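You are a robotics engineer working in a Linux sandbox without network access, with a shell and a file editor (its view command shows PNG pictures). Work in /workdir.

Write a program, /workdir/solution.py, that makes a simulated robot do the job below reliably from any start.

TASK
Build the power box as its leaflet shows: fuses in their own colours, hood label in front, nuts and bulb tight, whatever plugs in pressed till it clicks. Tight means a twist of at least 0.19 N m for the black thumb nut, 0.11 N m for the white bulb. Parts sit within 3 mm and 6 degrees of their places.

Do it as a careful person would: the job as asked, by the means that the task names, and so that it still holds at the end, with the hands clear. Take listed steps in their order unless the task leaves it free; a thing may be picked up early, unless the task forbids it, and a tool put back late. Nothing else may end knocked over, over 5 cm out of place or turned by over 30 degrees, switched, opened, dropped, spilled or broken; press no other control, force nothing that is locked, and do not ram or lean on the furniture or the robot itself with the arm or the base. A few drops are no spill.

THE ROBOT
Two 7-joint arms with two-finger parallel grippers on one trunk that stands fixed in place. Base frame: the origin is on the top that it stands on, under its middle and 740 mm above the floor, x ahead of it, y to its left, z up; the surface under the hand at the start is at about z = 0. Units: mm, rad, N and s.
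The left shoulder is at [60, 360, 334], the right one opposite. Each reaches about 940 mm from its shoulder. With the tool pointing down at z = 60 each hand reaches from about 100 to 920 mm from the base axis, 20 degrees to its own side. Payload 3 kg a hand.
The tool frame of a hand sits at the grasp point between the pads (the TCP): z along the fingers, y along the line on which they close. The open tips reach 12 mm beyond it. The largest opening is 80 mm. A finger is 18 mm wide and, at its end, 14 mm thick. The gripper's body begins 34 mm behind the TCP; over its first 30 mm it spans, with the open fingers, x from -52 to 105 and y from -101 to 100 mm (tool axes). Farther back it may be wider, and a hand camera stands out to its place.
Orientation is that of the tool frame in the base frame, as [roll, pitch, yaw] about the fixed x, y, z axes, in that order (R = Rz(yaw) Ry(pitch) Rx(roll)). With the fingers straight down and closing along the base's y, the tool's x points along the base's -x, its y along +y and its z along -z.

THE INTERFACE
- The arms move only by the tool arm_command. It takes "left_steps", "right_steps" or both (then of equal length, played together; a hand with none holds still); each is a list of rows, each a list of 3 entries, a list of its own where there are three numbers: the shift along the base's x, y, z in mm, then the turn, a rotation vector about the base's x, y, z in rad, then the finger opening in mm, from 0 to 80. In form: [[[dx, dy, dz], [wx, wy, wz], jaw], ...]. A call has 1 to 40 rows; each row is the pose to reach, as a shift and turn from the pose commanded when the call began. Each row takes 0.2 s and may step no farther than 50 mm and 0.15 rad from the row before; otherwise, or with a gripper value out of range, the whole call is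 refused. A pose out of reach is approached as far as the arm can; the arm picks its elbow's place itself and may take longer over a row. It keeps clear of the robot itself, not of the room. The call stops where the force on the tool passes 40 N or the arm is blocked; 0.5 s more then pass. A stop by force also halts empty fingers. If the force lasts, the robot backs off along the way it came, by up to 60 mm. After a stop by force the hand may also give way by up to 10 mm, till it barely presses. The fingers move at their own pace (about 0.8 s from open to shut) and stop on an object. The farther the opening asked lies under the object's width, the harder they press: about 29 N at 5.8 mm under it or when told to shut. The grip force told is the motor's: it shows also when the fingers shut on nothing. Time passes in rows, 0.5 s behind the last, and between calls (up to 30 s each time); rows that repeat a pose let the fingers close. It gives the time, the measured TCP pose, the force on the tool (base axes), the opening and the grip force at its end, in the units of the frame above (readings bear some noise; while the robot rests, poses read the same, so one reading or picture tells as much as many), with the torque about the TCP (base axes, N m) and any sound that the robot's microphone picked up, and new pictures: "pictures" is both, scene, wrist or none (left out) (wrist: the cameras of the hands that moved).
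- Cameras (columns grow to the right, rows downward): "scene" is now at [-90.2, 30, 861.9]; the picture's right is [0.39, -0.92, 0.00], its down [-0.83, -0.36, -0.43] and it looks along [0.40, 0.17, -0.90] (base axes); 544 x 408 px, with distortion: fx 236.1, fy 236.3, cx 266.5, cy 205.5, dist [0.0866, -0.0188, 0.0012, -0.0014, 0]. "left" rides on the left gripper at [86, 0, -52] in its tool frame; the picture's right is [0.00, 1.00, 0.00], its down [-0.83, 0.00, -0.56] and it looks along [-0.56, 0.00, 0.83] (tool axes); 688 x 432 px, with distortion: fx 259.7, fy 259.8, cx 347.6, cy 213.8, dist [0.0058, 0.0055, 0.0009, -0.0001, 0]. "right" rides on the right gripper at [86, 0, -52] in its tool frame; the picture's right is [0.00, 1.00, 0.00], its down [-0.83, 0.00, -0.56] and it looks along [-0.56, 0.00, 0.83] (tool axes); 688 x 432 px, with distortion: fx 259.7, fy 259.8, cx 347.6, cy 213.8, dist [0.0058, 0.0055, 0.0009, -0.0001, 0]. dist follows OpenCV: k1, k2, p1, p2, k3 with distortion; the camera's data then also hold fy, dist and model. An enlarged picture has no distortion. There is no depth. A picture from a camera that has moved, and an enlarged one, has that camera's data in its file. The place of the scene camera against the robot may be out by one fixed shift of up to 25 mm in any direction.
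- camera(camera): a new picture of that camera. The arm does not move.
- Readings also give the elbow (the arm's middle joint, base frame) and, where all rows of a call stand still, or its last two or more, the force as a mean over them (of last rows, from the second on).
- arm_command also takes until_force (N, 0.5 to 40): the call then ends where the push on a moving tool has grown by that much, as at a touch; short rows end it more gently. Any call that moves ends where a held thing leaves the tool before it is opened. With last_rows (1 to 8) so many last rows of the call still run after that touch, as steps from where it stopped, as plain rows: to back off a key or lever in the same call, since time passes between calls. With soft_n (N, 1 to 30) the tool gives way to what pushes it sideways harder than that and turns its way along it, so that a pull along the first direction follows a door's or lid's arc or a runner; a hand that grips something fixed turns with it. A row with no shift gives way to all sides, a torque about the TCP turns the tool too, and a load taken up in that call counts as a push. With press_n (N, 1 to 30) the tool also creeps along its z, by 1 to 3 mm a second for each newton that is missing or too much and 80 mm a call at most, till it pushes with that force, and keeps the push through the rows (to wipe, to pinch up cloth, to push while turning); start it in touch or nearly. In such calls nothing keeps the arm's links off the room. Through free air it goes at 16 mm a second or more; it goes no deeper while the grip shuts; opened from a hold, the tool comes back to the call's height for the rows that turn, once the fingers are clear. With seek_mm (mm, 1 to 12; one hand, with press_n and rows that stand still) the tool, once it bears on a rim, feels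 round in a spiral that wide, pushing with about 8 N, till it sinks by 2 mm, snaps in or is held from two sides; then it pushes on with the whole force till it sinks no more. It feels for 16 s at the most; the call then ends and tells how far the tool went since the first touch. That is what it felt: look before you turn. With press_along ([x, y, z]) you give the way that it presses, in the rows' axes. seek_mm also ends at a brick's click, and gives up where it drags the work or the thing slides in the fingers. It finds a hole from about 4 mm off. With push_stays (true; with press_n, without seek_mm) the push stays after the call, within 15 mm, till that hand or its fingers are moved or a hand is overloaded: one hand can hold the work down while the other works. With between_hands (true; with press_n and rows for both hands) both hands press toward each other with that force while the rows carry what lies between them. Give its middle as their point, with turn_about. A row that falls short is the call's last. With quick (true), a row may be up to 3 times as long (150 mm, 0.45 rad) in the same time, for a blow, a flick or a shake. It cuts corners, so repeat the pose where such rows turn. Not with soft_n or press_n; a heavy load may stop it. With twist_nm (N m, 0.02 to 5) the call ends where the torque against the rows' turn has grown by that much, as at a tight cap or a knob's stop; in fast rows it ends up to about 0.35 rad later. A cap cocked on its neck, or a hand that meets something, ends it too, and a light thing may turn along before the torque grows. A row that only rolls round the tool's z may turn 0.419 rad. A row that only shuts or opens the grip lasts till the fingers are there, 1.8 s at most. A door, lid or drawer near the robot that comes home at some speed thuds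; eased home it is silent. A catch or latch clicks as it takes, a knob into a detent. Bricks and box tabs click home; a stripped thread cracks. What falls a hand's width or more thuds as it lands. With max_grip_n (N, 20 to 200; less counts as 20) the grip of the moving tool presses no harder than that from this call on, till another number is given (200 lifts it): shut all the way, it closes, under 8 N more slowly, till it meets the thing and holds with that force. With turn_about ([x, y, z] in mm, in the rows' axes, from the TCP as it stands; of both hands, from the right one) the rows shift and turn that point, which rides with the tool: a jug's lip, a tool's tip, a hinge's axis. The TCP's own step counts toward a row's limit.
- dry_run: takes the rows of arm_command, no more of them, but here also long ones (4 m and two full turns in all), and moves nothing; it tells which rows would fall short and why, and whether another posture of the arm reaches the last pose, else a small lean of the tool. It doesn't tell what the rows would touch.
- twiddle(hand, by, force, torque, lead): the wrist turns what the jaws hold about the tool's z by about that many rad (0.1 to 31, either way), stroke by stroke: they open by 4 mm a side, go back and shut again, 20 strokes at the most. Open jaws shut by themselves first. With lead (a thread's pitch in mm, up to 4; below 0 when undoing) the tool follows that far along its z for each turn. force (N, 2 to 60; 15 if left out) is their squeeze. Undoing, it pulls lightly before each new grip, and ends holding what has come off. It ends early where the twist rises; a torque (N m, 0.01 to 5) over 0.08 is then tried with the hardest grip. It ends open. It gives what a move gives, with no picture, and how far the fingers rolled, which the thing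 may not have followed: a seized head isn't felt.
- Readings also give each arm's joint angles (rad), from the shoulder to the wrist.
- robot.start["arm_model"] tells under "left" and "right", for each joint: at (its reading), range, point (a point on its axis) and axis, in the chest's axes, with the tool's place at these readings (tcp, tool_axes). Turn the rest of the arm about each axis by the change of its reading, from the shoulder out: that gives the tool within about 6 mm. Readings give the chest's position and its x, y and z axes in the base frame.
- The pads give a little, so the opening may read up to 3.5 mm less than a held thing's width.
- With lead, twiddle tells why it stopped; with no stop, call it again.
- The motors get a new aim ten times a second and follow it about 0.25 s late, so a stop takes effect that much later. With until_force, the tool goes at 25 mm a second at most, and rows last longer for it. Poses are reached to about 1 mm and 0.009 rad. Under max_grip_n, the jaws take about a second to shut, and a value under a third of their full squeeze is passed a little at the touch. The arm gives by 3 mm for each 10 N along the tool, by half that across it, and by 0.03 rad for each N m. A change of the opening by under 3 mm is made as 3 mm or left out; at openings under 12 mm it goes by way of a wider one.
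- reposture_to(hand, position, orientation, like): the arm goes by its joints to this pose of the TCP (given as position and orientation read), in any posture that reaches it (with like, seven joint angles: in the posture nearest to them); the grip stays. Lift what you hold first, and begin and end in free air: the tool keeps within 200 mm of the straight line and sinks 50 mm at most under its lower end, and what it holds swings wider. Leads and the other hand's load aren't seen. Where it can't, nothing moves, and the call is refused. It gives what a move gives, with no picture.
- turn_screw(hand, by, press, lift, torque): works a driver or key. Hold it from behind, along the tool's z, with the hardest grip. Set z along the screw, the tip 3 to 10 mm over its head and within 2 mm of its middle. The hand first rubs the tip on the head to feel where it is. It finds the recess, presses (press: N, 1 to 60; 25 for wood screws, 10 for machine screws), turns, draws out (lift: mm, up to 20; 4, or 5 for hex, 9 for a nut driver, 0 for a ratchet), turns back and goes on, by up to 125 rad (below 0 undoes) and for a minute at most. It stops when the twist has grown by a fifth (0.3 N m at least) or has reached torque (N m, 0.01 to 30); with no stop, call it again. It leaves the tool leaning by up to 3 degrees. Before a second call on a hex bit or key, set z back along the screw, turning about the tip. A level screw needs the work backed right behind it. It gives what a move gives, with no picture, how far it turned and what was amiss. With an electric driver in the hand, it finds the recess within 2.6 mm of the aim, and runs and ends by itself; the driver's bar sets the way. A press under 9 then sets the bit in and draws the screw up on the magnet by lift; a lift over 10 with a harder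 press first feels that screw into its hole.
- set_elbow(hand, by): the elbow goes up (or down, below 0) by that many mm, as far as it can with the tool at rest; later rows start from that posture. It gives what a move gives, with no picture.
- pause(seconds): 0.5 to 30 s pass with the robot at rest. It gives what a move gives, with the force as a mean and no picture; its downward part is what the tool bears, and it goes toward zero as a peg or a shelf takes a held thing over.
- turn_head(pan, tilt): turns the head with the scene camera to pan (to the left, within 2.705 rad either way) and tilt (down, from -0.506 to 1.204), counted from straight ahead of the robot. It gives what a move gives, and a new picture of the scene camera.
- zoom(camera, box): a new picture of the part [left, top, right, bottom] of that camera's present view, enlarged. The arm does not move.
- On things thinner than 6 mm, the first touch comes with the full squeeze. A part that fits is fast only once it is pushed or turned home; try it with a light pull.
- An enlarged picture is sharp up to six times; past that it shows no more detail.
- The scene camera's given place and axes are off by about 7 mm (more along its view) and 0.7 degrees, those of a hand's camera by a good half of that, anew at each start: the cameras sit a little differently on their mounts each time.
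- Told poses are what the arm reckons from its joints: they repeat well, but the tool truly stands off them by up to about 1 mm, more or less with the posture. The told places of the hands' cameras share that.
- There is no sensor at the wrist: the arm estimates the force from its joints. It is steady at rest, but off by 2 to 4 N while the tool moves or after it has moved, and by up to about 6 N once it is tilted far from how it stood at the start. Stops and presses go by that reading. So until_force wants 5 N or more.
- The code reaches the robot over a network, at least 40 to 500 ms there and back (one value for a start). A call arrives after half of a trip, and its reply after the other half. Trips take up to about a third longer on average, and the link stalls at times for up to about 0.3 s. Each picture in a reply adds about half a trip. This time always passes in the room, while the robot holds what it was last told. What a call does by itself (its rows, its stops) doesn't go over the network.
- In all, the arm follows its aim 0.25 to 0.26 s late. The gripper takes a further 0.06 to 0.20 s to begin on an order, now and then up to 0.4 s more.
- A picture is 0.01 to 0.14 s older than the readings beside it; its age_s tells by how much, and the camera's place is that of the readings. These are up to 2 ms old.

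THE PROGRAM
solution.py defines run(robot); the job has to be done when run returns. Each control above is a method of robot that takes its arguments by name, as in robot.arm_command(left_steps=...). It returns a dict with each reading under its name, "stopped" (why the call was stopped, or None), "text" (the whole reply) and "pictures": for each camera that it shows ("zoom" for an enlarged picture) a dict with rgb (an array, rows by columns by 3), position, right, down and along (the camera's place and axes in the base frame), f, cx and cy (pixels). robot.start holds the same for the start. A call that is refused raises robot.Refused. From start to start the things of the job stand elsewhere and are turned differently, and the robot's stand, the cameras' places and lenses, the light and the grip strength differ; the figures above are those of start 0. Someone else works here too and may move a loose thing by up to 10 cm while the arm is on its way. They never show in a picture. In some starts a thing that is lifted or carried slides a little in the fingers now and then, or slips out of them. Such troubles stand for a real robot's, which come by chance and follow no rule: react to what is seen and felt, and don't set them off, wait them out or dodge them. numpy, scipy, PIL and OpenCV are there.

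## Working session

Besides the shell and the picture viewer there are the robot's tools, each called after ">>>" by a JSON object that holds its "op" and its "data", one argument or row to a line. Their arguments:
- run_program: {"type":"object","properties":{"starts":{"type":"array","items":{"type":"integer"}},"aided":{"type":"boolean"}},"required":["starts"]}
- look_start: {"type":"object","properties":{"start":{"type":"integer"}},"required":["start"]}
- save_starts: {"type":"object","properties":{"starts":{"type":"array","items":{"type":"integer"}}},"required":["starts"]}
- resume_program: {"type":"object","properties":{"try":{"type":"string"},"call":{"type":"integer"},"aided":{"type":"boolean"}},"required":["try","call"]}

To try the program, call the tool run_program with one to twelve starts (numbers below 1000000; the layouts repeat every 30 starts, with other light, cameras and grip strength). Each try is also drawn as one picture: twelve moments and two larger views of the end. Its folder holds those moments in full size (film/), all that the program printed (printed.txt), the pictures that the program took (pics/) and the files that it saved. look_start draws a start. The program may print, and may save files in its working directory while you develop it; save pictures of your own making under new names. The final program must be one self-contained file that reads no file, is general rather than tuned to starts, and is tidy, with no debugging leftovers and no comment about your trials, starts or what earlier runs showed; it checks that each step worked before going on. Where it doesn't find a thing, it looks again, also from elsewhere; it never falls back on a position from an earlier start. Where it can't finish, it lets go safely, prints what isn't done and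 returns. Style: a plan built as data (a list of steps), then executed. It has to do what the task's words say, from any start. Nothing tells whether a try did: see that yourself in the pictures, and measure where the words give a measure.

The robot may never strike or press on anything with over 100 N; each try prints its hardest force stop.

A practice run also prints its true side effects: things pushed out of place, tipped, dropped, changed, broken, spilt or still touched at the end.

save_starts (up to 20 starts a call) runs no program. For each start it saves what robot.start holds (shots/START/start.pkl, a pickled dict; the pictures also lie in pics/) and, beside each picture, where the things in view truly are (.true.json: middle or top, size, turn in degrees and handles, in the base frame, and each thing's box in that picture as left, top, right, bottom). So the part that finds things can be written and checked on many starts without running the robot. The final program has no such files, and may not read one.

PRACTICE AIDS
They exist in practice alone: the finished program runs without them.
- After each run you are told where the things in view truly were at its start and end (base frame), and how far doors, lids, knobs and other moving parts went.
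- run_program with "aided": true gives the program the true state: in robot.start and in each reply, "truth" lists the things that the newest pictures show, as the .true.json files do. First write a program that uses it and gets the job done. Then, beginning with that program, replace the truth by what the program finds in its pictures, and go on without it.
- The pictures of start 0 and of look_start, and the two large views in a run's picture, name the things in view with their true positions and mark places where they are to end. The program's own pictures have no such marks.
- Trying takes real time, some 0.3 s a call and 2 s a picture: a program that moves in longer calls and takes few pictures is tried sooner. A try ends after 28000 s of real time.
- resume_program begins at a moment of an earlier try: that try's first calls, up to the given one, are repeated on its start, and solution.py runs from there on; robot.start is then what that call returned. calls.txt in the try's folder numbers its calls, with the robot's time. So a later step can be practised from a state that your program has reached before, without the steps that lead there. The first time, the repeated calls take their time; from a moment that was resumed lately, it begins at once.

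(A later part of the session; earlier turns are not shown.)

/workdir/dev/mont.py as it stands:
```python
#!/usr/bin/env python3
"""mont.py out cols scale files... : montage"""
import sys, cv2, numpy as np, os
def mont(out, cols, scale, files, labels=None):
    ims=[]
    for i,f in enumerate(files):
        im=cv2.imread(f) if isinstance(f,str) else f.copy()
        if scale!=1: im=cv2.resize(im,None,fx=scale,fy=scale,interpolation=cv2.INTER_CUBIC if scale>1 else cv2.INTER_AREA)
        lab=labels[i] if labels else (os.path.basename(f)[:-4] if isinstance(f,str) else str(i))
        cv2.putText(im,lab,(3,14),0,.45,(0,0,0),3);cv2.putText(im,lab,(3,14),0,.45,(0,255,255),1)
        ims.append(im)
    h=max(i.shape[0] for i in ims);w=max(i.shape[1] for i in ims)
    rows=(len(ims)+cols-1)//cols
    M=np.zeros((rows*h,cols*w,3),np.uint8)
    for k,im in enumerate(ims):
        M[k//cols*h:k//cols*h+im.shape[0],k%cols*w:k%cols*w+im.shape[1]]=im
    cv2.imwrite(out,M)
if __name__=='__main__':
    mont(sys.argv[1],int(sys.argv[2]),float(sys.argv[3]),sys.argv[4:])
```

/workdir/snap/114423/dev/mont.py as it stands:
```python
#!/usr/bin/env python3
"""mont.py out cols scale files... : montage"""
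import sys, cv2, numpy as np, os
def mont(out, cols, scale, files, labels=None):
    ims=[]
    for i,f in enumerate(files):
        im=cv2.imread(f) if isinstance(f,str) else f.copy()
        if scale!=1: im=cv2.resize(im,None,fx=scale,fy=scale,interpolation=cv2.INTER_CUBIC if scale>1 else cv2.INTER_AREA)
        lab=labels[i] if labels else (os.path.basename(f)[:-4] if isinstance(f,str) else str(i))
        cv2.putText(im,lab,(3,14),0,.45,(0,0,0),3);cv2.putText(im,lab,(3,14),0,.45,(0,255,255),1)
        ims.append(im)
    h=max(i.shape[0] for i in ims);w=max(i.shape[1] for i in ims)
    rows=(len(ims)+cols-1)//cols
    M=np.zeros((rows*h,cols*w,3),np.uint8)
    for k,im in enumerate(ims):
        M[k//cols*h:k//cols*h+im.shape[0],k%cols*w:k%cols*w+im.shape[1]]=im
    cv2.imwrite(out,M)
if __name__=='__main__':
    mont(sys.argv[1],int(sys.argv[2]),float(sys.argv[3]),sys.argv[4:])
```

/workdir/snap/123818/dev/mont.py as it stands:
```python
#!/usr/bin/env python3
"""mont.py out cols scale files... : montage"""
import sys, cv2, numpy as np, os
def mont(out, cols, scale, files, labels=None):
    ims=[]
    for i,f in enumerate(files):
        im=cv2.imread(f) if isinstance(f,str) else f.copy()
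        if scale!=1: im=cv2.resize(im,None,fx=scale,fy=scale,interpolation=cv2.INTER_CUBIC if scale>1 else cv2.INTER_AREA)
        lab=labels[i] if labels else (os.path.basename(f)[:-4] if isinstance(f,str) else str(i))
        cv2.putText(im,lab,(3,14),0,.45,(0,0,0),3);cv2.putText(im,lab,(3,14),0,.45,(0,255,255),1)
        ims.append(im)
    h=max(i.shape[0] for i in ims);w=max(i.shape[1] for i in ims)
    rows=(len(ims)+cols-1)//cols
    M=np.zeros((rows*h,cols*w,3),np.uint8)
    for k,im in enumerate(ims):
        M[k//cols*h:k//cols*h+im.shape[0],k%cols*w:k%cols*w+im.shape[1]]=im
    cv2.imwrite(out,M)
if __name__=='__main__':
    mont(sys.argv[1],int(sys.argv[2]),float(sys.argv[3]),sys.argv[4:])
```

```bash
cd /workdir; head -3 runs/036_start110/printed.txt | cut -c1-700; sed -n 40,62p /tmp/top.txt
```

```text
0.00 j39 yaw 177.1 z 104.9 T -0.04 F [0.4, -1.0, 0.6] g 0.1 q7 1.358 [(-91.0, None)]  
[{'name': 'black thumb nut', 'centre': [232.0, 240.0, 96.0], 'size': [25.0, 25.0, 15.0], 'yaw': -91.0, 'tilt': 0, 'foot_top_z': [89.0, 104.0]}]
-2.50 j39 yaw -39.2 z 104.2 T -0.03 F [1.3, -0.7, 0.0] g 0.0 q7 -0.883   
 2392 root      20   0       0      0      0 I   0.2   0.0   0:52.20 kdamond.0
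 6980 agent     20   0  111192  32628  17572 S   0.0   0.8   0:00.14 python3.13
   41 root      20   0       0      0      0 S   0.0   0.0   0:01.31 kcompactd0
 6742 root      20   0       0      0      0 I   0.0   0.0   0:00.27 kworker/1:1-cgroup_pidlist_destroy
--
top - 14:10:12 up  7:06,  0 users,  load average: 0.00, 0.01, 0.00
%Cpu(s):  0.2 us,  0.2 sy,  0.0 ni, 99.6 id,  0.0 wa,  0.0 hi,  0.0 si,  0.0 st 
MiB Mem :   3984.7 total,   3722.0 free,    317.5 used,    138.4 buff/cache     
  PID USER      PR  NI    VIRT    RES    SHR S  %CPU  %MEM     TIME+ COMMAND
  441 root      20   0   20844  14760   5064 S   0.4   0.4   2:02.61 python3.13
    1 root      10 -10   66000  13808  10072 S   0.2   0.3   1:15.23 process_api
 2392 root      20   0       0      0      0 I   0.2   0.0   0:52.31 kdamond.0
 6980 agent     20   0  111192  32628  17572 S   0.0   0.8   0:00.17 python3.13
    2 root      20   0       0      0      0 S   0.0   0.0   0:00.00 kthreadd
    3 root      20   0       0      0      0 S   0.0   0.0   0:00.00 pool_workqueue_release
--
top - 14:11:12 up  7:07,  0 users,  load average: 0.00, 0.00, 0.00
%Cpu(s):  0.2 us,  0.2 sy,  0.0 ni, 99.6 id,  0.0 wa,  0.0 hi,  0.0 si,  0.0 st 
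MiB Mem :   3984.7 total,   3727.7 free,    315.5 used,    130.9 buff/cache     
  PID USER      PR  NI    VIRT    RES    SHR S  %CPU  %MEM     TIME+ COMMAND
  441 root      20   0   20844  14760   5064 S   0.4   0.4   2:02.88 python3.13
    1 root      10 -10   66000  13808  10072 S   0.2   0.3   1:15.34 process_api
 2392 root      20   0       0      0      0 I   0.1   0.0   0:52.40 kdamond.0
```

```bash
cd /workdir && ls -l --time-style=+%H:%M:%S runs/029_*/pano.pkl runs/029_*/log.txt | awk '{print $6,$7}' | sort | head -30
cat > solution.py <<'E'
import numpy as np, time
def run(robot):
    def mv(w,jaw,n=1,hold=0,pic=False,**k):
        rows=[[[0,0,0],[0,0,-w*(i+1)/n],jaw] for i in range(n)]; rows+=[rows[-1]]*hold
        r=robot.arm_command(right_steps=rows,**k,**({'pictures':'wrist'} if pic else {}))
        y=[t['yaw'] for t in r['truth'] if 'nut' in t['name'] and t['centre'][2]>60] if pic else ''
        p=robot.pause(seconds=2)
        print('%.2f j%d'%(w,jaw),'yaw %.1f'%np.degrees(r['right_orientation'][2]),'z',r['right_position'][2],'T',r['right_wrist_torque'][2],p['right_wrist_torque'][2],'Fz',r['right_contact_force'][2],'q7',r['right_joint angles'][6],y,r['stopped'] or '',r.get('heard') or '')
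        return r
    mv(-2.5,39,n=8); mv(0,0); mv(3,0,n=8); mv(0,39); mv(-3,39,n=8); mv(0,0); mv(3.0,0,n=30,pic=True,twist_nm=0.15)
    for i in range(14): mv(0.08,0,pic=True)
    mv(0,39,pic=True); mv(-0.1,39); mv(0,0)
    for i in range(8): mv(-0.04,0,pic=True)
    mv(0,39,pic=True)
E
```

```text
09:50:21 runs/029_start68/log.txt
09:50:21 runs/029_start68/pano.pkl
09:50:24 runs/029_start63/log.txt
09:50:24 runs/029_start63/pano.pkl
09:50:26 runs/029_start75/log.txt
09:50:26 runs/029_start75/pano.pkl
09:50:27 runs/029_start72/log.txt
09:50:27 runs/029_start72/pano.pkl
09:50:42 runs/029_start69/log.txt
09:50:42 runs/029_start69/pano.pkl
09:50:46 runs/029_start73/log.txt
09:50:46 runs/029_start73/pano.pkl
09:50:47 runs/029_start66/log.txt
09:50:47 runs/029_start66/pano.pkl
09:50:48 runs/029_start60/log.txt
09:50:48 runs/029_start60/pano.pkl
09:50:59 runs/029_start70/log.txt
09:50:59 runs/029_start70/pano.pkl
09:51:02 runs/029_start71/log.txt
09:51:02 runs/029_start71/pano.pkl
09:51:03 runs/029_start65/log.txt
09:51:03 runs/029_start65/pano.pkl
```

>>> {"op": "resume_program", "data": {
  "try": "runs/035_start110",
  "call": 450,
  "aided": true
}}

```text
start 110: the program ran to its end; ended at 768 s after 66 calls; force stops 0; side effects: none; picture: runs/037_start110/film.png
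truly, at the start (base frame, mm): power box chassis middle [258.0, 131.0, 51.0], turned -77.0 degrees; large blue cell middle [162.0, -142.0, 34.0], turned 136.0 degrees; large blue cell middle [344.0, -189.0, 34.0], turned -87.0 degrees; large blue cell middle [97.0, 47.0, 34.0], turned 79.0 degrees; large blue cell middle [328.0, -64.0, 34.0], turned -88.0 degrees; large blue cell middle [544.0, -186.0, 34.0], turned 22.0 degrees; large blue cell middle [272.0, -175.0, 34.0], turned -74.0 degrees; contact plate middle [427.0, 239.0, 9.0], turned -94.0 degrees; red fuse middle [445.0, -20.0, 25.0], turned -90.0 degrees; blue fuse middle [445.0, -80.0, 25.0], turned -90.0 degrees; yellow relay middle [516.0, 29.0, 20.0], turned 106.0 degrees; charger board middle [445.0, -189.0, 34.0], turned -90.0 degrees; black thumb nut middle [399.0, 74.0, 8.0], turned -107.0 degrees; black thumb nut middle [443.0, 70.0, 8.0], turned 0.0 degrees; orange hood middle [314.0, 535.0, 68.0], turned 52.0 degrees; red isolator plug middle [462.0, -306.0, 21.0], turned -105.0 degrees
truly, at the end (base frame, mm): power box chassis middle [257.0, 131.0, 51.0], turned -77.0 degrees; large blue cell middle [232.0, 125.0, 48.0], turned -97.0 degrees; large blue cell middle [223.0, 163.0, 48.0], turned 19.0 degrees; large blue cell middle [214.0, 203.0, 48.0], turned 94.0 degrees; contact plate middle [249.0, 170.0, 91.0], turned -77.0 degrees; red fuse middle [234.0, 44.0, 35.0], turned 103.0 degrees; yellow relay middle [275.0, 55.0, 38.0], turned -77.0 degrees; charger board middle [284.0, 15.0, 43.0], turned 103.0 degrees; black thumb nut middle [232.0, 240.0, 96.0], turned -24.0 degrees; orange hood middle [314.0, 535.0, 68.0], turned 52.0 degrees; white bulb middle [243.0, -354.0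, 33.0], turned -94.0 degrees; power box leaflet middle [651.0, 117.0, 133.0], turned -89.0 degrees; wooden fuse holder middle [445.0, -130.0, 10.0], turned -90.0 degrees
-2.50 j39 yaw -39.2 z 105.4 T 0.0 0.04 Fz 0.2 q7 -0.887   
0.00 j0 yaw -39.6 z 105.4 T 0.03 0.04 Fz 1.0 q7 -0.88   
3.00 j0 yaw 148.3 z 104.9 T -0.02 -0.02 Fz 1.0 q7 1.813   
0.00 j39 yaw 148.5 z 104.9 T -0.01 -0.02 Fz 0.7 q7 1.81   
-3.00 j39 yaw -39.2 z 104.4 T -0.09 -0.04 Fz 0.8 q7 -0.887   
0.00 j0 yaw -39.5 z 104.3 T -0.03 -0.05 Fz 1.3 q7 -0.881   
3.00 j0 yaw -114.2 z 104.1 T 0.06 0.08 Fz 0.4 q7 0.293 [22.0] stopped in row 14 (right hand): the torque grew by the amount asked; the commanded pose is now the measured one 
0.08 j0 yaw -118.7 z 104.1 T -0.06 -0.08 Fz 0.1 q7 0.365 [17.0]  
0.08 j0 yaw -123.3 z 104.1 T -0.04 -0.05 Fz 0.6 q7 0.436 [13.0]  
0.08 j0 yaw -127.9 z 104.1 T 0.0 0.0 Fz 0.2 q7 0.51 [8.0]  
0.08 j0 yaw -132.4 z 104.0 T 0.05 0.07 Fz 0.0 q7 0.579 [4.0]  
0.08 j0 yaw -136.8 z 104.2 T 0.01 0.02 Fz -0.2 q7 0.649 [-1.0]  
0.08 j0 yaw -141.4 z 104.2 T -0.07 -0.05 Fz 0.0 q7 0.723 [-5.0]  
0.08 j0 yaw -146.0 z 104.2 T -0.1 -0.07 Fz 0.2 q7 0.794 [-10.0]  
0.08 j0 yaw -150.5 z 104.2 T 0.02 0.02 Fz -0.1 q7 0.866 [-14.0]  
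0.08 j0 yaw -155.2 z 104.2 T 0.08 0.07 Fz 1.1 q7 0.941 [-19.0]  
0.08 j0 yaw -159.9 z 104.2 T -0.07 -0.06 Fz -0.5 q7 1.014 [-24.0]  
0.08 j0 yaw -164.3 z 104.1 T -0.04 -0.03 Fz 0.2 q7 1.084 [-28.0]  
0.08 j0 yaw -168.9 z 104.1 T -0.09 -0.06 Fz 0.7 q7 1.157 [-33.0]  
0.08 j0 yaw -173.5 z 104.1 T -0.07 -0.07 Fz 0.9 q7 1.23 [-37.0]  
0.08 j0 yaw -178.0 z 104.1 T -0.04 -0.01 Fz -0.3 q7 1.3 [-42.0]  
0.00 j39 yaw -178.0 z 104.0 T -0.02 -0.02 Fz -0.4 q7 1.3 [-42.0]  
-0.10 j39 yaw -172.3 z 104.1 T 0.0 0.0 Fz 0.1 q7 1.213   
0.00 j0 yaw -172.5 z 104.1 T 0.01 0.01 Fz -0.1 q7 1.215   
-0.04 j0 yaw -170.1 z 104.1 T -0.05 -0.04 Fz 0.1 q7 1.178 [-40.0]  
-0.04 j0 yaw -167.8 z 104.1 T -0.02 -0.03 Fz 1.3 q7 1.141 [-37.0]  
-0.04 j0 yaw -165.5 z 104.1 T -0.01 0.01 Fz -0.3 q7 1.105 [-35.0]  
-0.04 j0 yaw -163.3 z 104.1 T -0.06 -0.04 Fz -0.2 q7 1.07 [-33.0]  
-0.04 j0 yaw -160.9 z 104.1 T -0.07 -0.06 Fz 0.7 q7 1.033 [-30.0]  
-0.04 j0 yaw -158.7 z 104.1 T 0.0 0.03 Fz 0.7 q7 0.998 [-28.0]  
-0.04 j0 yaw -156.5 z 104.1 T 0.01 0.0 Fz 0.8 q7 0.963 [-26.0]  
-0.04 j0 yaw -154.1 z 104.1 T 0.04 0.03 Fz 1.4 q7 0.927 [-24.0]  
0.00 j39 yaw -154.1 z 104.1 T 0.02 0.01 Fz 1.2 q7 0.927 [-24.0]
```

```bash
cd /workdir && python - <<'E'
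s=open('solution.py').read()
s=s.replace("mv(3.0,0,n=30,pic=True,twist_nm=0.15)","mv(3.1,0,n=10,pic=True); mv(0,39); mv(-3,39,n=8); mv(0,0)").replace("range(14): mv(0.08","range(26): mv(0.08").replace("p=robot.pause(seconds=2)","").replace(",p['right_wrist_torque'][2]","").replace("range(8): mv(-0.04","range(14): mv(-0.04")
open('solution.py','w').write(s)
E
```

```text
(no output)
```

>>> {"op": "resume_program", "data": {
  "try": "runs/035_start110",
  "call": 450,
  "aided": true
}}

```text
start 110: the program ran to its end; ended at 702 s after 54 calls; force stops 0; side effects: none; picture: runs/038_start110/film.png
truly, at the start (base frame, mm): power box chassis middle [258.0, 131.0, 51.0], turned -77.0 degrees; large blue cell middle [162.0, -142.0, 34.0], turned 136.0 degrees; large blue cell middle [344.0, -189.0, 34.0], turned -87.0 degrees; large blue cell middle [97.0, 47.0, 34.0], turned 79.0 degrees; large blue cell middle [328.0, -64.0, 34.0], turned -88.0 degrees; large blue cell middle [544.0, -186.0, 34.0], turned 22.0 degrees; large blue cell middle [272.0, -175.0, 34.0], turned -74.0 degrees; contact plate middle [427.0, 239.0, 9.0], turned -94.0 degrees; red fuse middle [445.0, -20.0, 25.0], turned -90.0 degrees; blue fuse middle [445.0, -80.0, 25.0], turned -90.0 degrees; yellow relay middle [516.0, 29.0, 20.0], turned 106.0 degrees; charger board middle [445.0, -189.0, 34.0], turned -90.0 degrees; black thumb nut middle [399.0, 74.0, 8.0], turned -107.0 degrees; black thumb nut middle [443.0, 70.0, 8.0], turned 0.0 degrees; orange hood middle [314.0, 535.0, 68.0], turned 52.0 degrees; red isolator plug middle [462.0, -306.0, 21.0], turned -105.0 degrees
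truly, at the end (base frame, mm): power box chassis middle [257.0, 131.0, 51.0], turned -77.0 degrees; large blue cell middle [232.0, 125.0, 48.0], turned -97.0 degrees; large blue cell middle [223.0, 163.0, 48.0], turned 19.0 degrees; large blue cell middle [214.0, 203.0, 48.0], turned 94.0 degrees; contact plate middle [249.0, 170.0, 91.0], turned -77.0 degrees; red fuse middle [234.0, 44.0, 35.0], turned 103.0 degrees; yellow relay middle [275.0, 55.0, 38.0], turned -77.0 degrees; charger board middle [284.0, 15.0, 43.0], turned 103.0 degrees; black thumb nut middle [232.0, 240.0, 95.0], turned -101.0 degrees; orange hood middle [314.0, 535.0, 68.0], turned 52.0 degrees; white bulb middle [243.0, -354.0, 33.0], turned -94.0 degrees; power box leaflet middle [651.0, 117.0, 133.0], turned -89.0 degrees; wooden fuse holder middle [445.0, -130.0, 10.0], turned -90.0 degrees
T 0.07 Fz -0.5 q7 -0.508 [-95.0]  
0.08 j0 yaw -67.7 z 105.2 T 0.22 Fz 1.8 q7 -0.438 [-99.0]  
0.08 j0 yaw -72.5 z 105.2 T 0.12 Fz 4.4 q7 -0.365 [-103.0]  
0.08 j0 yaw -76.7 z 105.2 T 0.23 Fz 0.7 q7 -0.297 [-106.0]  
0.08 j0 yaw -81.5 z 105.2 T 0.25 Fz 0.5 q7 -0.22 [-110.0]  
0.08 j0 yaw -85.9 z 105.1 T 0.4 Fz 0.5 q7 -0.152 [-113.0]  
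0.08 j0 yaw -90.2 z 105.1 T 0.25 Fz 5.4 q7 -0.082 [-117.0]  
0.08 j0 yaw -94.8 z 105.1 T 0.38 Fz 0.3 q7 -0.016 [-120.0]  
0.08 j0 yaw -99.5 z 105.2 T 0.31 Fz 4.1 q7 0.063 [-121.0]  
0.08 j0 yaw -104.1 z 105.1 T 0.22 Fz 5.1 q7 0.133 [-121.0]  
0.08 j0 yaw -108.8 z 105.1 T 0.3 Fz 0.6 q7 0.208 [-121.0]  
0.08 j0 yaw -113.5 z 105.1 T 0.13 Fz -0.2 q7 0.284 [-121.0]  
0.08 j0 yaw -118.4 z 105.0 T 0.14 Fz 0.8 q7 0.356 [-121.0]  
0.08 j0 yaw -122.5 z 105.0 T 0.33 Fz 0.1 q7 0.424 [-121.0]  
0.08 j0 yaw -126.7 z 105.0 T 0.41 Fz 2.0 q7 0.492 [-123.0]  
0.08 j0 yaw -131.5 z 104.9 T 0.33 Fz 3.8 q7 0.569 [-123.0]  
0.08 j0 yaw -136.5 z 104.9 T 0.38 Fz 0.9 q7 0.642 [-124.0]  
0.08 j0 yaw -140.8 z 104.9 T 0.25 Fz -0.2 q7 0.714 [-124.0]  
0.08 j0 yaw -145.8 z 104.9 T 0.09 Fz -1.1 q7 0.787 [-124.0]  
0.08 j0 yaw -150.3 z 104.9 T -0.09 Fz -0.4 q7 0.843 [-124.0]  
0.08 j0 yaw -154.4 z 104.8 T 0.18 Fz 2.8 q7 0.908 [-124.0]  
0.08 j0 yaw -158.8 z 104.8 T 0.37 Fz 4.0 q7 0.981 [-124.0]  
0.08 j0 yaw -163.6 z 104.8 T 0.27 Fz 0.6 q7 1.059 [-124.0]  
0.00 j39 yaw -164.2 z 104.7 T -0.05 Fz 0.0 q7 1.063 [-124.0]  
-0.10 j39 yaw -158.3 z 104.8 T -0.05 Fz -0.4 q7 0.972   
0.00 j0 yaw -158.3 z 104.8 T -0.02 Fz 4.3 q7 0.972   
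-0.04 j0 yaw -156.6 z 104.7 T -0.1 Fz 6.2 q7 0.946 [-124.0]  
-0.04 j0 yaw -154.3 z 104.7 T -0.15 Fz 2.4 q7 0.909 [-124.0]  
-0.04 j0 yaw -152.2 z 104.8 T -0.33 Fz -0.4 q7 0.876 [-124.0]  
-0.04 j0 yaw -150.0 z 104.7 T -0.37 Fz -0.2 q7 0.841 [-123.0]  
-0.04 j0 yaw -147.7 z 104.7 T -0.42 Fz 2.6 q7 0.808 [-121.0]  
-0.04 j0 yaw -145.5 z 104.7 T -0.33 Fz -0.2 q7 0.771 [-119.0]  
-0.04 j0 yaw -143.1 z 104.7 T -0.3 Fz 0.4 q7 0.737 [-117.0]  
-0.04 j0 yaw -140.8 z 104.7 T -0.31 Fz 3.3 q7 0.702 [-115.0]  
-0.04 j0 yaw -138.3 z 104.7 T -0.34 Fz 2.3 q7 0.663 [-113.0]  
-0.04 j0 yaw -136.1 z 104.7 T -0.25 Fz 0.0 q7 0.63 [-110.0]  
-0.04 j0 yaw -133.7 z 104.7 T -0.28 Fz -0.5 q7 0.588 [-108.0]  
-0.04 j0 yaw -131.6 z 104.7 T -0.29 Fz -0.4 q7 0.557 [-106.0]  
-0.04 j0 yaw -129.2 z 104.7 T -0.12 Fz 0.0 q7 0.517 [-104.0]  
-0.04 j0 yaw -126.6 z 104.7 T -0.13 Fz -0.1 q7 0.478 [-101.0]  
0.00 j39 yaw -126.5 z 104.6 T -0.03 Fz -0.2 q7 0.478 [-101.0]
```

```bash
cd /workdir && cat > dev/ctx.sh <<'E'
#!/bin/bash
# ctx.sh run : short context of each setback
grep -v -E 'arm_co [lr] [1-4]x\([-0-9. ]*r[0-9.]* j[0-9]*\) -> [^a-z]*t [^a-z]* w [-0-9. ]*$' $1/log.txt | sed 's/ Tz .*//; s/ cpu [0-9]*//; s/ F [-0-9. ]* w / w /; s/  */ /g' | grep -B${2:-6} -A${3:-0} -E '!! SETBACK|REFUSED' | cut -c1-${4:-190}
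E
chmod +x dev/ctx.sh; dev/ctx.sh runs/035_start106 7; echo; dev/ctx.sh runs/035_start107 7; grep -h 'torque=1 ' runs/0*/log.txt | head -3 | cut -c1-250
```

```text
== state 0206 call 206
-- take cell [ 667. -126.9 -1.5] [161.6 0.1 -0.1] right cost 3.0 jaw 38 [ 666.8 -127. 59.5] [ -93.4 0.1 -179.9]
207 arm_co l 9x(0.0 0.0 345.0 r0.0 j38) -> t 267.8 285.0 177.9 460.3 w 37.3 0.0
208 repost l -> t 269.6 501.3 382.1 429.1 w 37.3 0.1
209 repost l -> t 272.3 440.9 794.9 433.8 w 37.3 0.0
210 repost l -> t 274.4 97.3 943.7 384.1 w 37.3 0.1
211 repost l -> t 276.5 -277.4 823.4 460.7 w 37.3 0.0
!! SETBACK there is no clear way
== state 0212 call 212
-- take cell [ 667. -126.9 -1.5] [161.6 0.1 -0.1] left cost 3.6 jaw 38 [ 666.8 -127. 59.5] [ -93.4 0.1 -179.9]
!! SETBACK there is no clear way
--
== state 0280 call 280
-- take red fuse [445.4 -20.5 8. ] [-90.6 0.5 0.6] right cost 0.0 jaw 15 [445.1 -20.8 35. ] [ -90.6 0.5 -179.4]
282 repost r -> t 364.4 445.3 -20.6 115.4 w 38.2 0.0
 examine right 16
 fit examine rack 0.65 n99 [-6. -0.7 -0.3 -0.1 0. 0.6] 
 fit examine blue fuse 0.82 n109 [ 0.5 -0. -0.1 -0. 0. 0.4] 
 search red fuse 0.87 s0.85 bonus 0.08 [445.5 -16.4 3.5] [90. -1.2 -0.4] [ 0.1 4.1 -4.5 0.8 0.1 0.6]
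!! SETBACK there is too little room at the red fuse
--
==== done blue fuse into the blue holder
== state 0345 call 345
-- take relay [283.5 -84. -2.4] [128.3 -0. -0.1] right cost 0.2 jaw 34 [283.5 -84. 29.6] [ -51.7 0. -179.9]
346 repost r -> t 437.1 283.2 -83.7 79.9 w 15.1 0.0
 examine right 13
 fit examine rack 0.00 n0 [0. 0. 0. 0. 0. 0.] FAILED
 search relay 0.59 s0.37 bonus -0.08 [372.3 -28.9 36.4] [-56.7 -59.8 97.4] [ 88.7 55.1 38.7 15.1 -96.2 46.6]
!! SETBACK the relay isn't where it was
--
364 repost l -> t 468.2 575.6 301.4 344.0 w 37.3 0.1
365 repost l -> t 470.9 347.6 -26.7 451.1 w 37.3 0.0
367 arm_co l 10x(0.4 0.4 -380.6 r0.2 j34) -> t 474.8 348.5 -25.3 69.5 w 34.4 0.0
 examine left 13
 fit examine chassis 0.69 n497 [-0.9 0.6 0.2 0. 0.3 -0. ] 
 fit examine rack 0.80 n202 [ 0.9 0.9 -0.1 0. -0.1 -0.3] 
 search relay 0.73 s0.77 bonus 0.02 [372.8 -4.6 14. ] [-48.7 -0. 91.9] [ 1.5 0.9 0.1 0.4 -1.5 -0.5]
!! SETBACK there is too little room at the relay
--
== state 0391 call 391
-- take relay [281.1 -90.8 13.2] [-60.4 0.4 89.5] left cost 2.3 jaw 34 [ 254.3 -106.1 20.4] [-150.6 29.5 179.5]
393 repost l -> t 518.9 205.7 -65.0 61.8 w 34.6 0.1
394 repost l -> t 521.1 254.3 -106.5 118.3 w 34.6 0.0
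 examine left 13
 fit examine rack 0.68 n402 [0.5 1. 0.1 0.2 0.2 0.5] 
 search relay 0.70 s0.73 bonus 0.02 [283.2 -88.1 13.3] [-60.1 0.1 91.7] [ 2.1 2.6 0.1 0.8 -2. 0.3]
!! SETBACK there is too little room at the relay
--
 examine right 14
 fit examine rack 0.69 n246 [-0.5 -0.4 0.1 0. -0. -0.2] 
 fit examine plug 0.66 n317 [ 0.5 1. -1.2 0. 0.1 0.3] 
 search charger board 0.59 s0.81 bonus 0.08 [ 445.4 -190.9 4.9] [-90. -3. 0.] [ 0.4 -0.3 -0.1 -0.7 0. 0.1]
 fit reach_for charger board 0.80 n732 [-0.1 0.1 0.3 0.3 0.1 0. ] 
490 arm_co r 3x(0.6 -0.2 -22.2 r0.2 j54) until_force=8 -> t 645.6 445.8 -188.2 56.7 w 53.1 0.0
494 arm_co r 2x(0.0 0.0 50.0 r0.0 j0) -> t 650.0 445.0 -187.6 106.8 w 29.2 0.1 stopped in row 2 (right hand): the held thing left the tool; the commanded pose is now the measured one
!! SETBACK the charger board slipped out of the fingers
--
507 repost l -> t 668.8 675.6 267.0 311.7 w 34.6 0.2
508 repost l -> t 670.6 444.0 -142.5 289.9 w 34.6 0.1
510 arm_co l 6x(-0.2 0.3 -204.7 r0.1 j54) -> t 673.5 444.3 -142.1 85.8 w 53.5 0.1
 examine left 14
 fit examine rack 0.45 n231 [ 0.6 -8.3 0.5 -0.2 0. -0.3] 
 fit examine plug 0.48 n433 [-0.3 -2.9 1. -0.2 0.2 0.6] 
 search charger board 0.39 s0.60 bonus -0.06 [ 446.9 -186. 19.7] [82.1 83.3 -9.7] [ 2.3 2.9 -0.9 -2.3 -0.7 1.7]
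!! SETBACK there is too little room at the charger board

509 repost l -> t 995.1 312.0 205.7 194.5 w 38.2 0.0
 fit check_host chassis 0.71 0.71 n775 [-0.1 -1.2 -0. -0.2 0.2 -0.1] 
-- take hood [341.6 566.8 -0.9] [-141.9 -0. 0.2] left cost 0.5 jaw 20 [341.4 567.2 129.1] [-141.9 -0. -179.8]
513 repost l -> t 1000.7 341.4 567.6 178.4 w 20.0 0.0
 examine left 0
 fit examine chassis 0.67 n16 [ 0.2 1.3 -0.1 -0. 0. 0.2] 
 search hood 0.52 s0.38 bonus 0.08 [275.5 614.3 -0.2] [35.8 -0.2 -0.4] [-65.7 47.8 -0.2 -0.7 0.6 177.7]
!! SETBACK the hood lies otherwise than was thought
--
 fit check_host chassis 0.74 0.74 n721 [ 0.6 0.9 0.6 0.1 0.1 -0.1] 
-- take hood [275.5 614.3 -0.2] [35.8 -0.2 -0.4] left cost 0.8 jaw 20 [274.6 614.9 129.8] [-144.2 0.2 -179.6]
519 repost l -> t 1009.4 274.1 615.4 179.9 w 20.0 0.1
 examine left 0
 search hood 0.60 s0.47 bonus 0.1 [277.2 615.3 -0.3] [35.9 0.3 -0.4] [ 1.8 1. -0.3 -0.3 0.3 0.1]
 fit reach_for hood 0.45 n788 [ 0.6 0.3 -0.1 0.1 0. -0. ] 
527 arm_co l 3x(-0.2 -0.2 -21.7 r0.4 j20) until_force=8 -> t 1015.4 277.5 616.3 129.8 w 20.0 0.0
!! SETBACK the fingers didn't get hold of the hood
```

```bash
cd /workdir && awk '/^527 /{f=1} f' runs/035_start107/log.txt | head -40 | sed 's/ Tz .*//; s/  */ /g' | cut -c1-170; ls runs/035_start107/s05[1-5]*; rm -f dev/v/a.png; python dev/mont.py dev/v/a.png 2 0.8 runs/035_start107/s051*_search_hood.jpg runs/035_start107/s052*hood.jpg runs/035_start107/s053*hood.jpg
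```

```text
527 arm_co l 3x(-0.2 -0.2 -21.7 r0.4 j20) until_force=8 -> t 1015.4 277.5 616.3 129.8 F -0.9 0.0 0.3 w 20.0 0.0
528 arm_co l 1x(0.2 0.4 -0.2 r0.4 j20) -> t 1016.2 278.3 616.6 129.8 F -0.9 0.0 0.4 w 20.0 0.1
529 arm_co l 1x(-0.6 0.1 -0.2 r0.3 j20) -> t 1017.0 277.6 617.2 129.2 F -2.0 -0.4 0.6 w 20.0 0.0
530 arm_co l 1x(0.0 0.0 0.0 r0.0 j0) -> t 1017.9 277.8 617.3 129.3 F -2.0 -0.5 0.2 w 0.0 26.8
531 arm_co l 1x(0.0 0.0 0.0 r0.0 j20) -> t 1019.1 277.8 617.3 129.2 F -2.0 -0.4 0.2 w 20.0 0.1
!! SETBACK the fingers didn't get hold of the hood
== state 0531 call 531
-- relocate hood [277.7 615.7 -0.4] [35.9 0.3 -0.4] cpu 64
532 arm_co l 1x(0.0 0.0 30.0 r0.0 j20) -> t 1020.1 277.7 616.6 159.5 F -1.5 1.0 -0.6 w 20.0 0.0
533 repost l -> t 1022.3 318.9 620.0 336.3 F -1.2 -0.4 -1.5 w 20.0 0.1
534 arm_co l 1x(0.1 0.2 -0.2 r0.3 j20) -> t 1023.1 318.9 620.1 336.1 F -1.3 -0.7 -1.5 w 20.0 0.2
 search hood 0.82 s0.77 bonus 0.08 [315.4 643.4 0.1] [-144. -0.2 -0.3] 
539 repost l -> t 1027.7 313.8 206.6 195.4 F -1.0 -1.3 -1.2 w 20.0 0.0
540 arm_co l 1x(0.3 -0.1 -0.3 r0.1 j20) -> t 1028.4 313.9 206.4 195.3 F -1.0 -1.3 -1.0 w 20.0 0.1
 fit check_host chassis 0.70 0.70 n779 [-0.8 -2.4 -0.5 -0.2 -0. -0. ] 
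-- take hood [315.4 643.4 0.1] [-144. -0.2 -0.3] left cost 0.1 jaw 20 [316. 643.2 130.1] [-144. -0.2 179.7] cpu 65
542 repost l -> t 1031.8 315.9 643.3 180.0 F -1.8 -0.7 -0.9 w 20.0 0.0
543 arm_co l 1x(0.1 -0.1 0.1 r0.3 j20) -> t 1032.5 316.1 643.1 180.1 F -1.6 -0.5 -0.8 w 20.0 0.2
 examine left 0
 search hood 0.74 s0.73 bonus 0.1 [315.5 643.6 -0.2] [-144.1 -0.1 0.2] [ 0.1 0.2 -0.2 -0.3 -0.3 -0. ]
545 arm_co l 1x(-0.6 1.0 0.0 r0.7 j20) -> t 1033.8 315.7 644.3 179.9 F -2.0 -0.3 -0.7 w 20.0 0.2
546 arm_co l 1x(-0.2 -0.2 -28.1 r0.2 j20) -> t 1034.6 315.1 644.5 152.0 F -1.4 -1.5 -0.6 w 20.0 0.1
 fit reach_for hood 0.71 n778 [ 0. 0.1 -0.1 0.1 -0. 0. ] 
548 arm_co l 1x(0.4 -0.4 -0.2 r0.3 j20) -> t 1035.6 315.5 643.5 152.2 F -2.0 -1.1 -0.5 w 20.0 0.1
549 arm_co l 1x(-0.0 0.6 -0.4 r0.6 j20) -> t 1036.3 315.5 644.1 150.7 F -2.5 -1.7 -0.3 w 20.0 0.1
550 arm_co l 3x(-0.0 0.0 -20.9 r0.2 j20) until_force=8 -> t 1037.7 315.7 644.4 130.2 F -1.0 -0.1 -0.2 w 20.0 0.0
551 arm_co l 1x(-0.2 -0.3 -0.4 r0.2 j20) -> t 1038.5 315.8 644.6 130.4 F -0.9 -0.4 0.1 w 20.0 0.1
552 arm_co l 1x(-0.3 -0.5 -0.6 r0.2 j20) -> t 1039.3 315.1 643.2 129.4 F -0.7 -0.6 0.1 w 20.0 0.0
553 arm_co l 1x(0.0 0.0 0.0 r0.0 j0) -> t 1040.2 314.9 643.2 129.3 F -1.3 -0.5 -0.3 w 15.9 35.8
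554 arm_co l 2x(0.0 0.0 50.0 r0.0 j0) -> t 1041.3 315.0 643.5 180.0 F -0.8 -0.8 -4.9 w 15.9 35.3
 fit check_hold hood 0.71 0.71 0.71 n360 [-0.3 0.2 -0.2 0.1 0.1 0. ] 
== state 0555 call 555
-- deliver hood [315.6 643.9 50.2] [-144.2 -0.1 0.1] cpu 66
556 repost l -> t 1044.8 313.6 203.3 245.6 F -3.0 0.1 -4.5 w 15.9 36.0
557 arm_co l 1x(-0.0 0.2 0.3 r0.3 j0) -> t 1045.6 313.6 203.6 246.6 F -3.1 -0.5 -4.4 w 15.9 36.4
 fit check_hold hood 0.62 0.69 0.69 n359 [-0.7 0.5 -0.7 0.1 0.3 -0.3] 
559 arm_co l 1x(0.3 -0.6 -0.0 r0.2 j0) -> t 1046.7 313.9 203.0 245.9 F -2.8 -0.6 -4.1 w 15.9 35.7
560 arm_co l 9x(0.0 0.0 -89.8 r0.2 j0) until_force=8 -> t 1050.8 313.4 203.1 156.5 F -1.6 -0.8 -3.8 w 15.9 35.9
561 arm_co l 1x(0.5 -0.1 -0.9 r0.2 j0) -> t 1051.6 314.2 203.5 155.5 F -1.5 -0.3 -4.0 w 15.9 35.6
562 arm_co l 1x(-0.3 -0.5 0.1 r0.3 j0) -> t 1052.4 313.5 202.0 155.4 F -1.9 0.2 -3.9 w 15.9 36.1
runs/035_start107/s0512_check_host_chassis.jpg
runs/035_start107/s0515_search_hood.jpg
runs/035_start107/s0518_check_host_chassis.jpg
runs/035_start107/s0521_search_hood.jpg
runs/035_start107/s0524_reach_for_hood.jpg
runs/035_start107/s0538_search_hood.jpg
runs/035_start107/s0541_check_host_chassis.jpg
runs/035_start107/s0544_search_hood.jpg
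runs/035_start107/s0547_reach_for_hood.jpg
runs/035_start107/s0555_check_hold_hood.jpg
runs/035_start107/s0558_check_hold_hood.jpg
```

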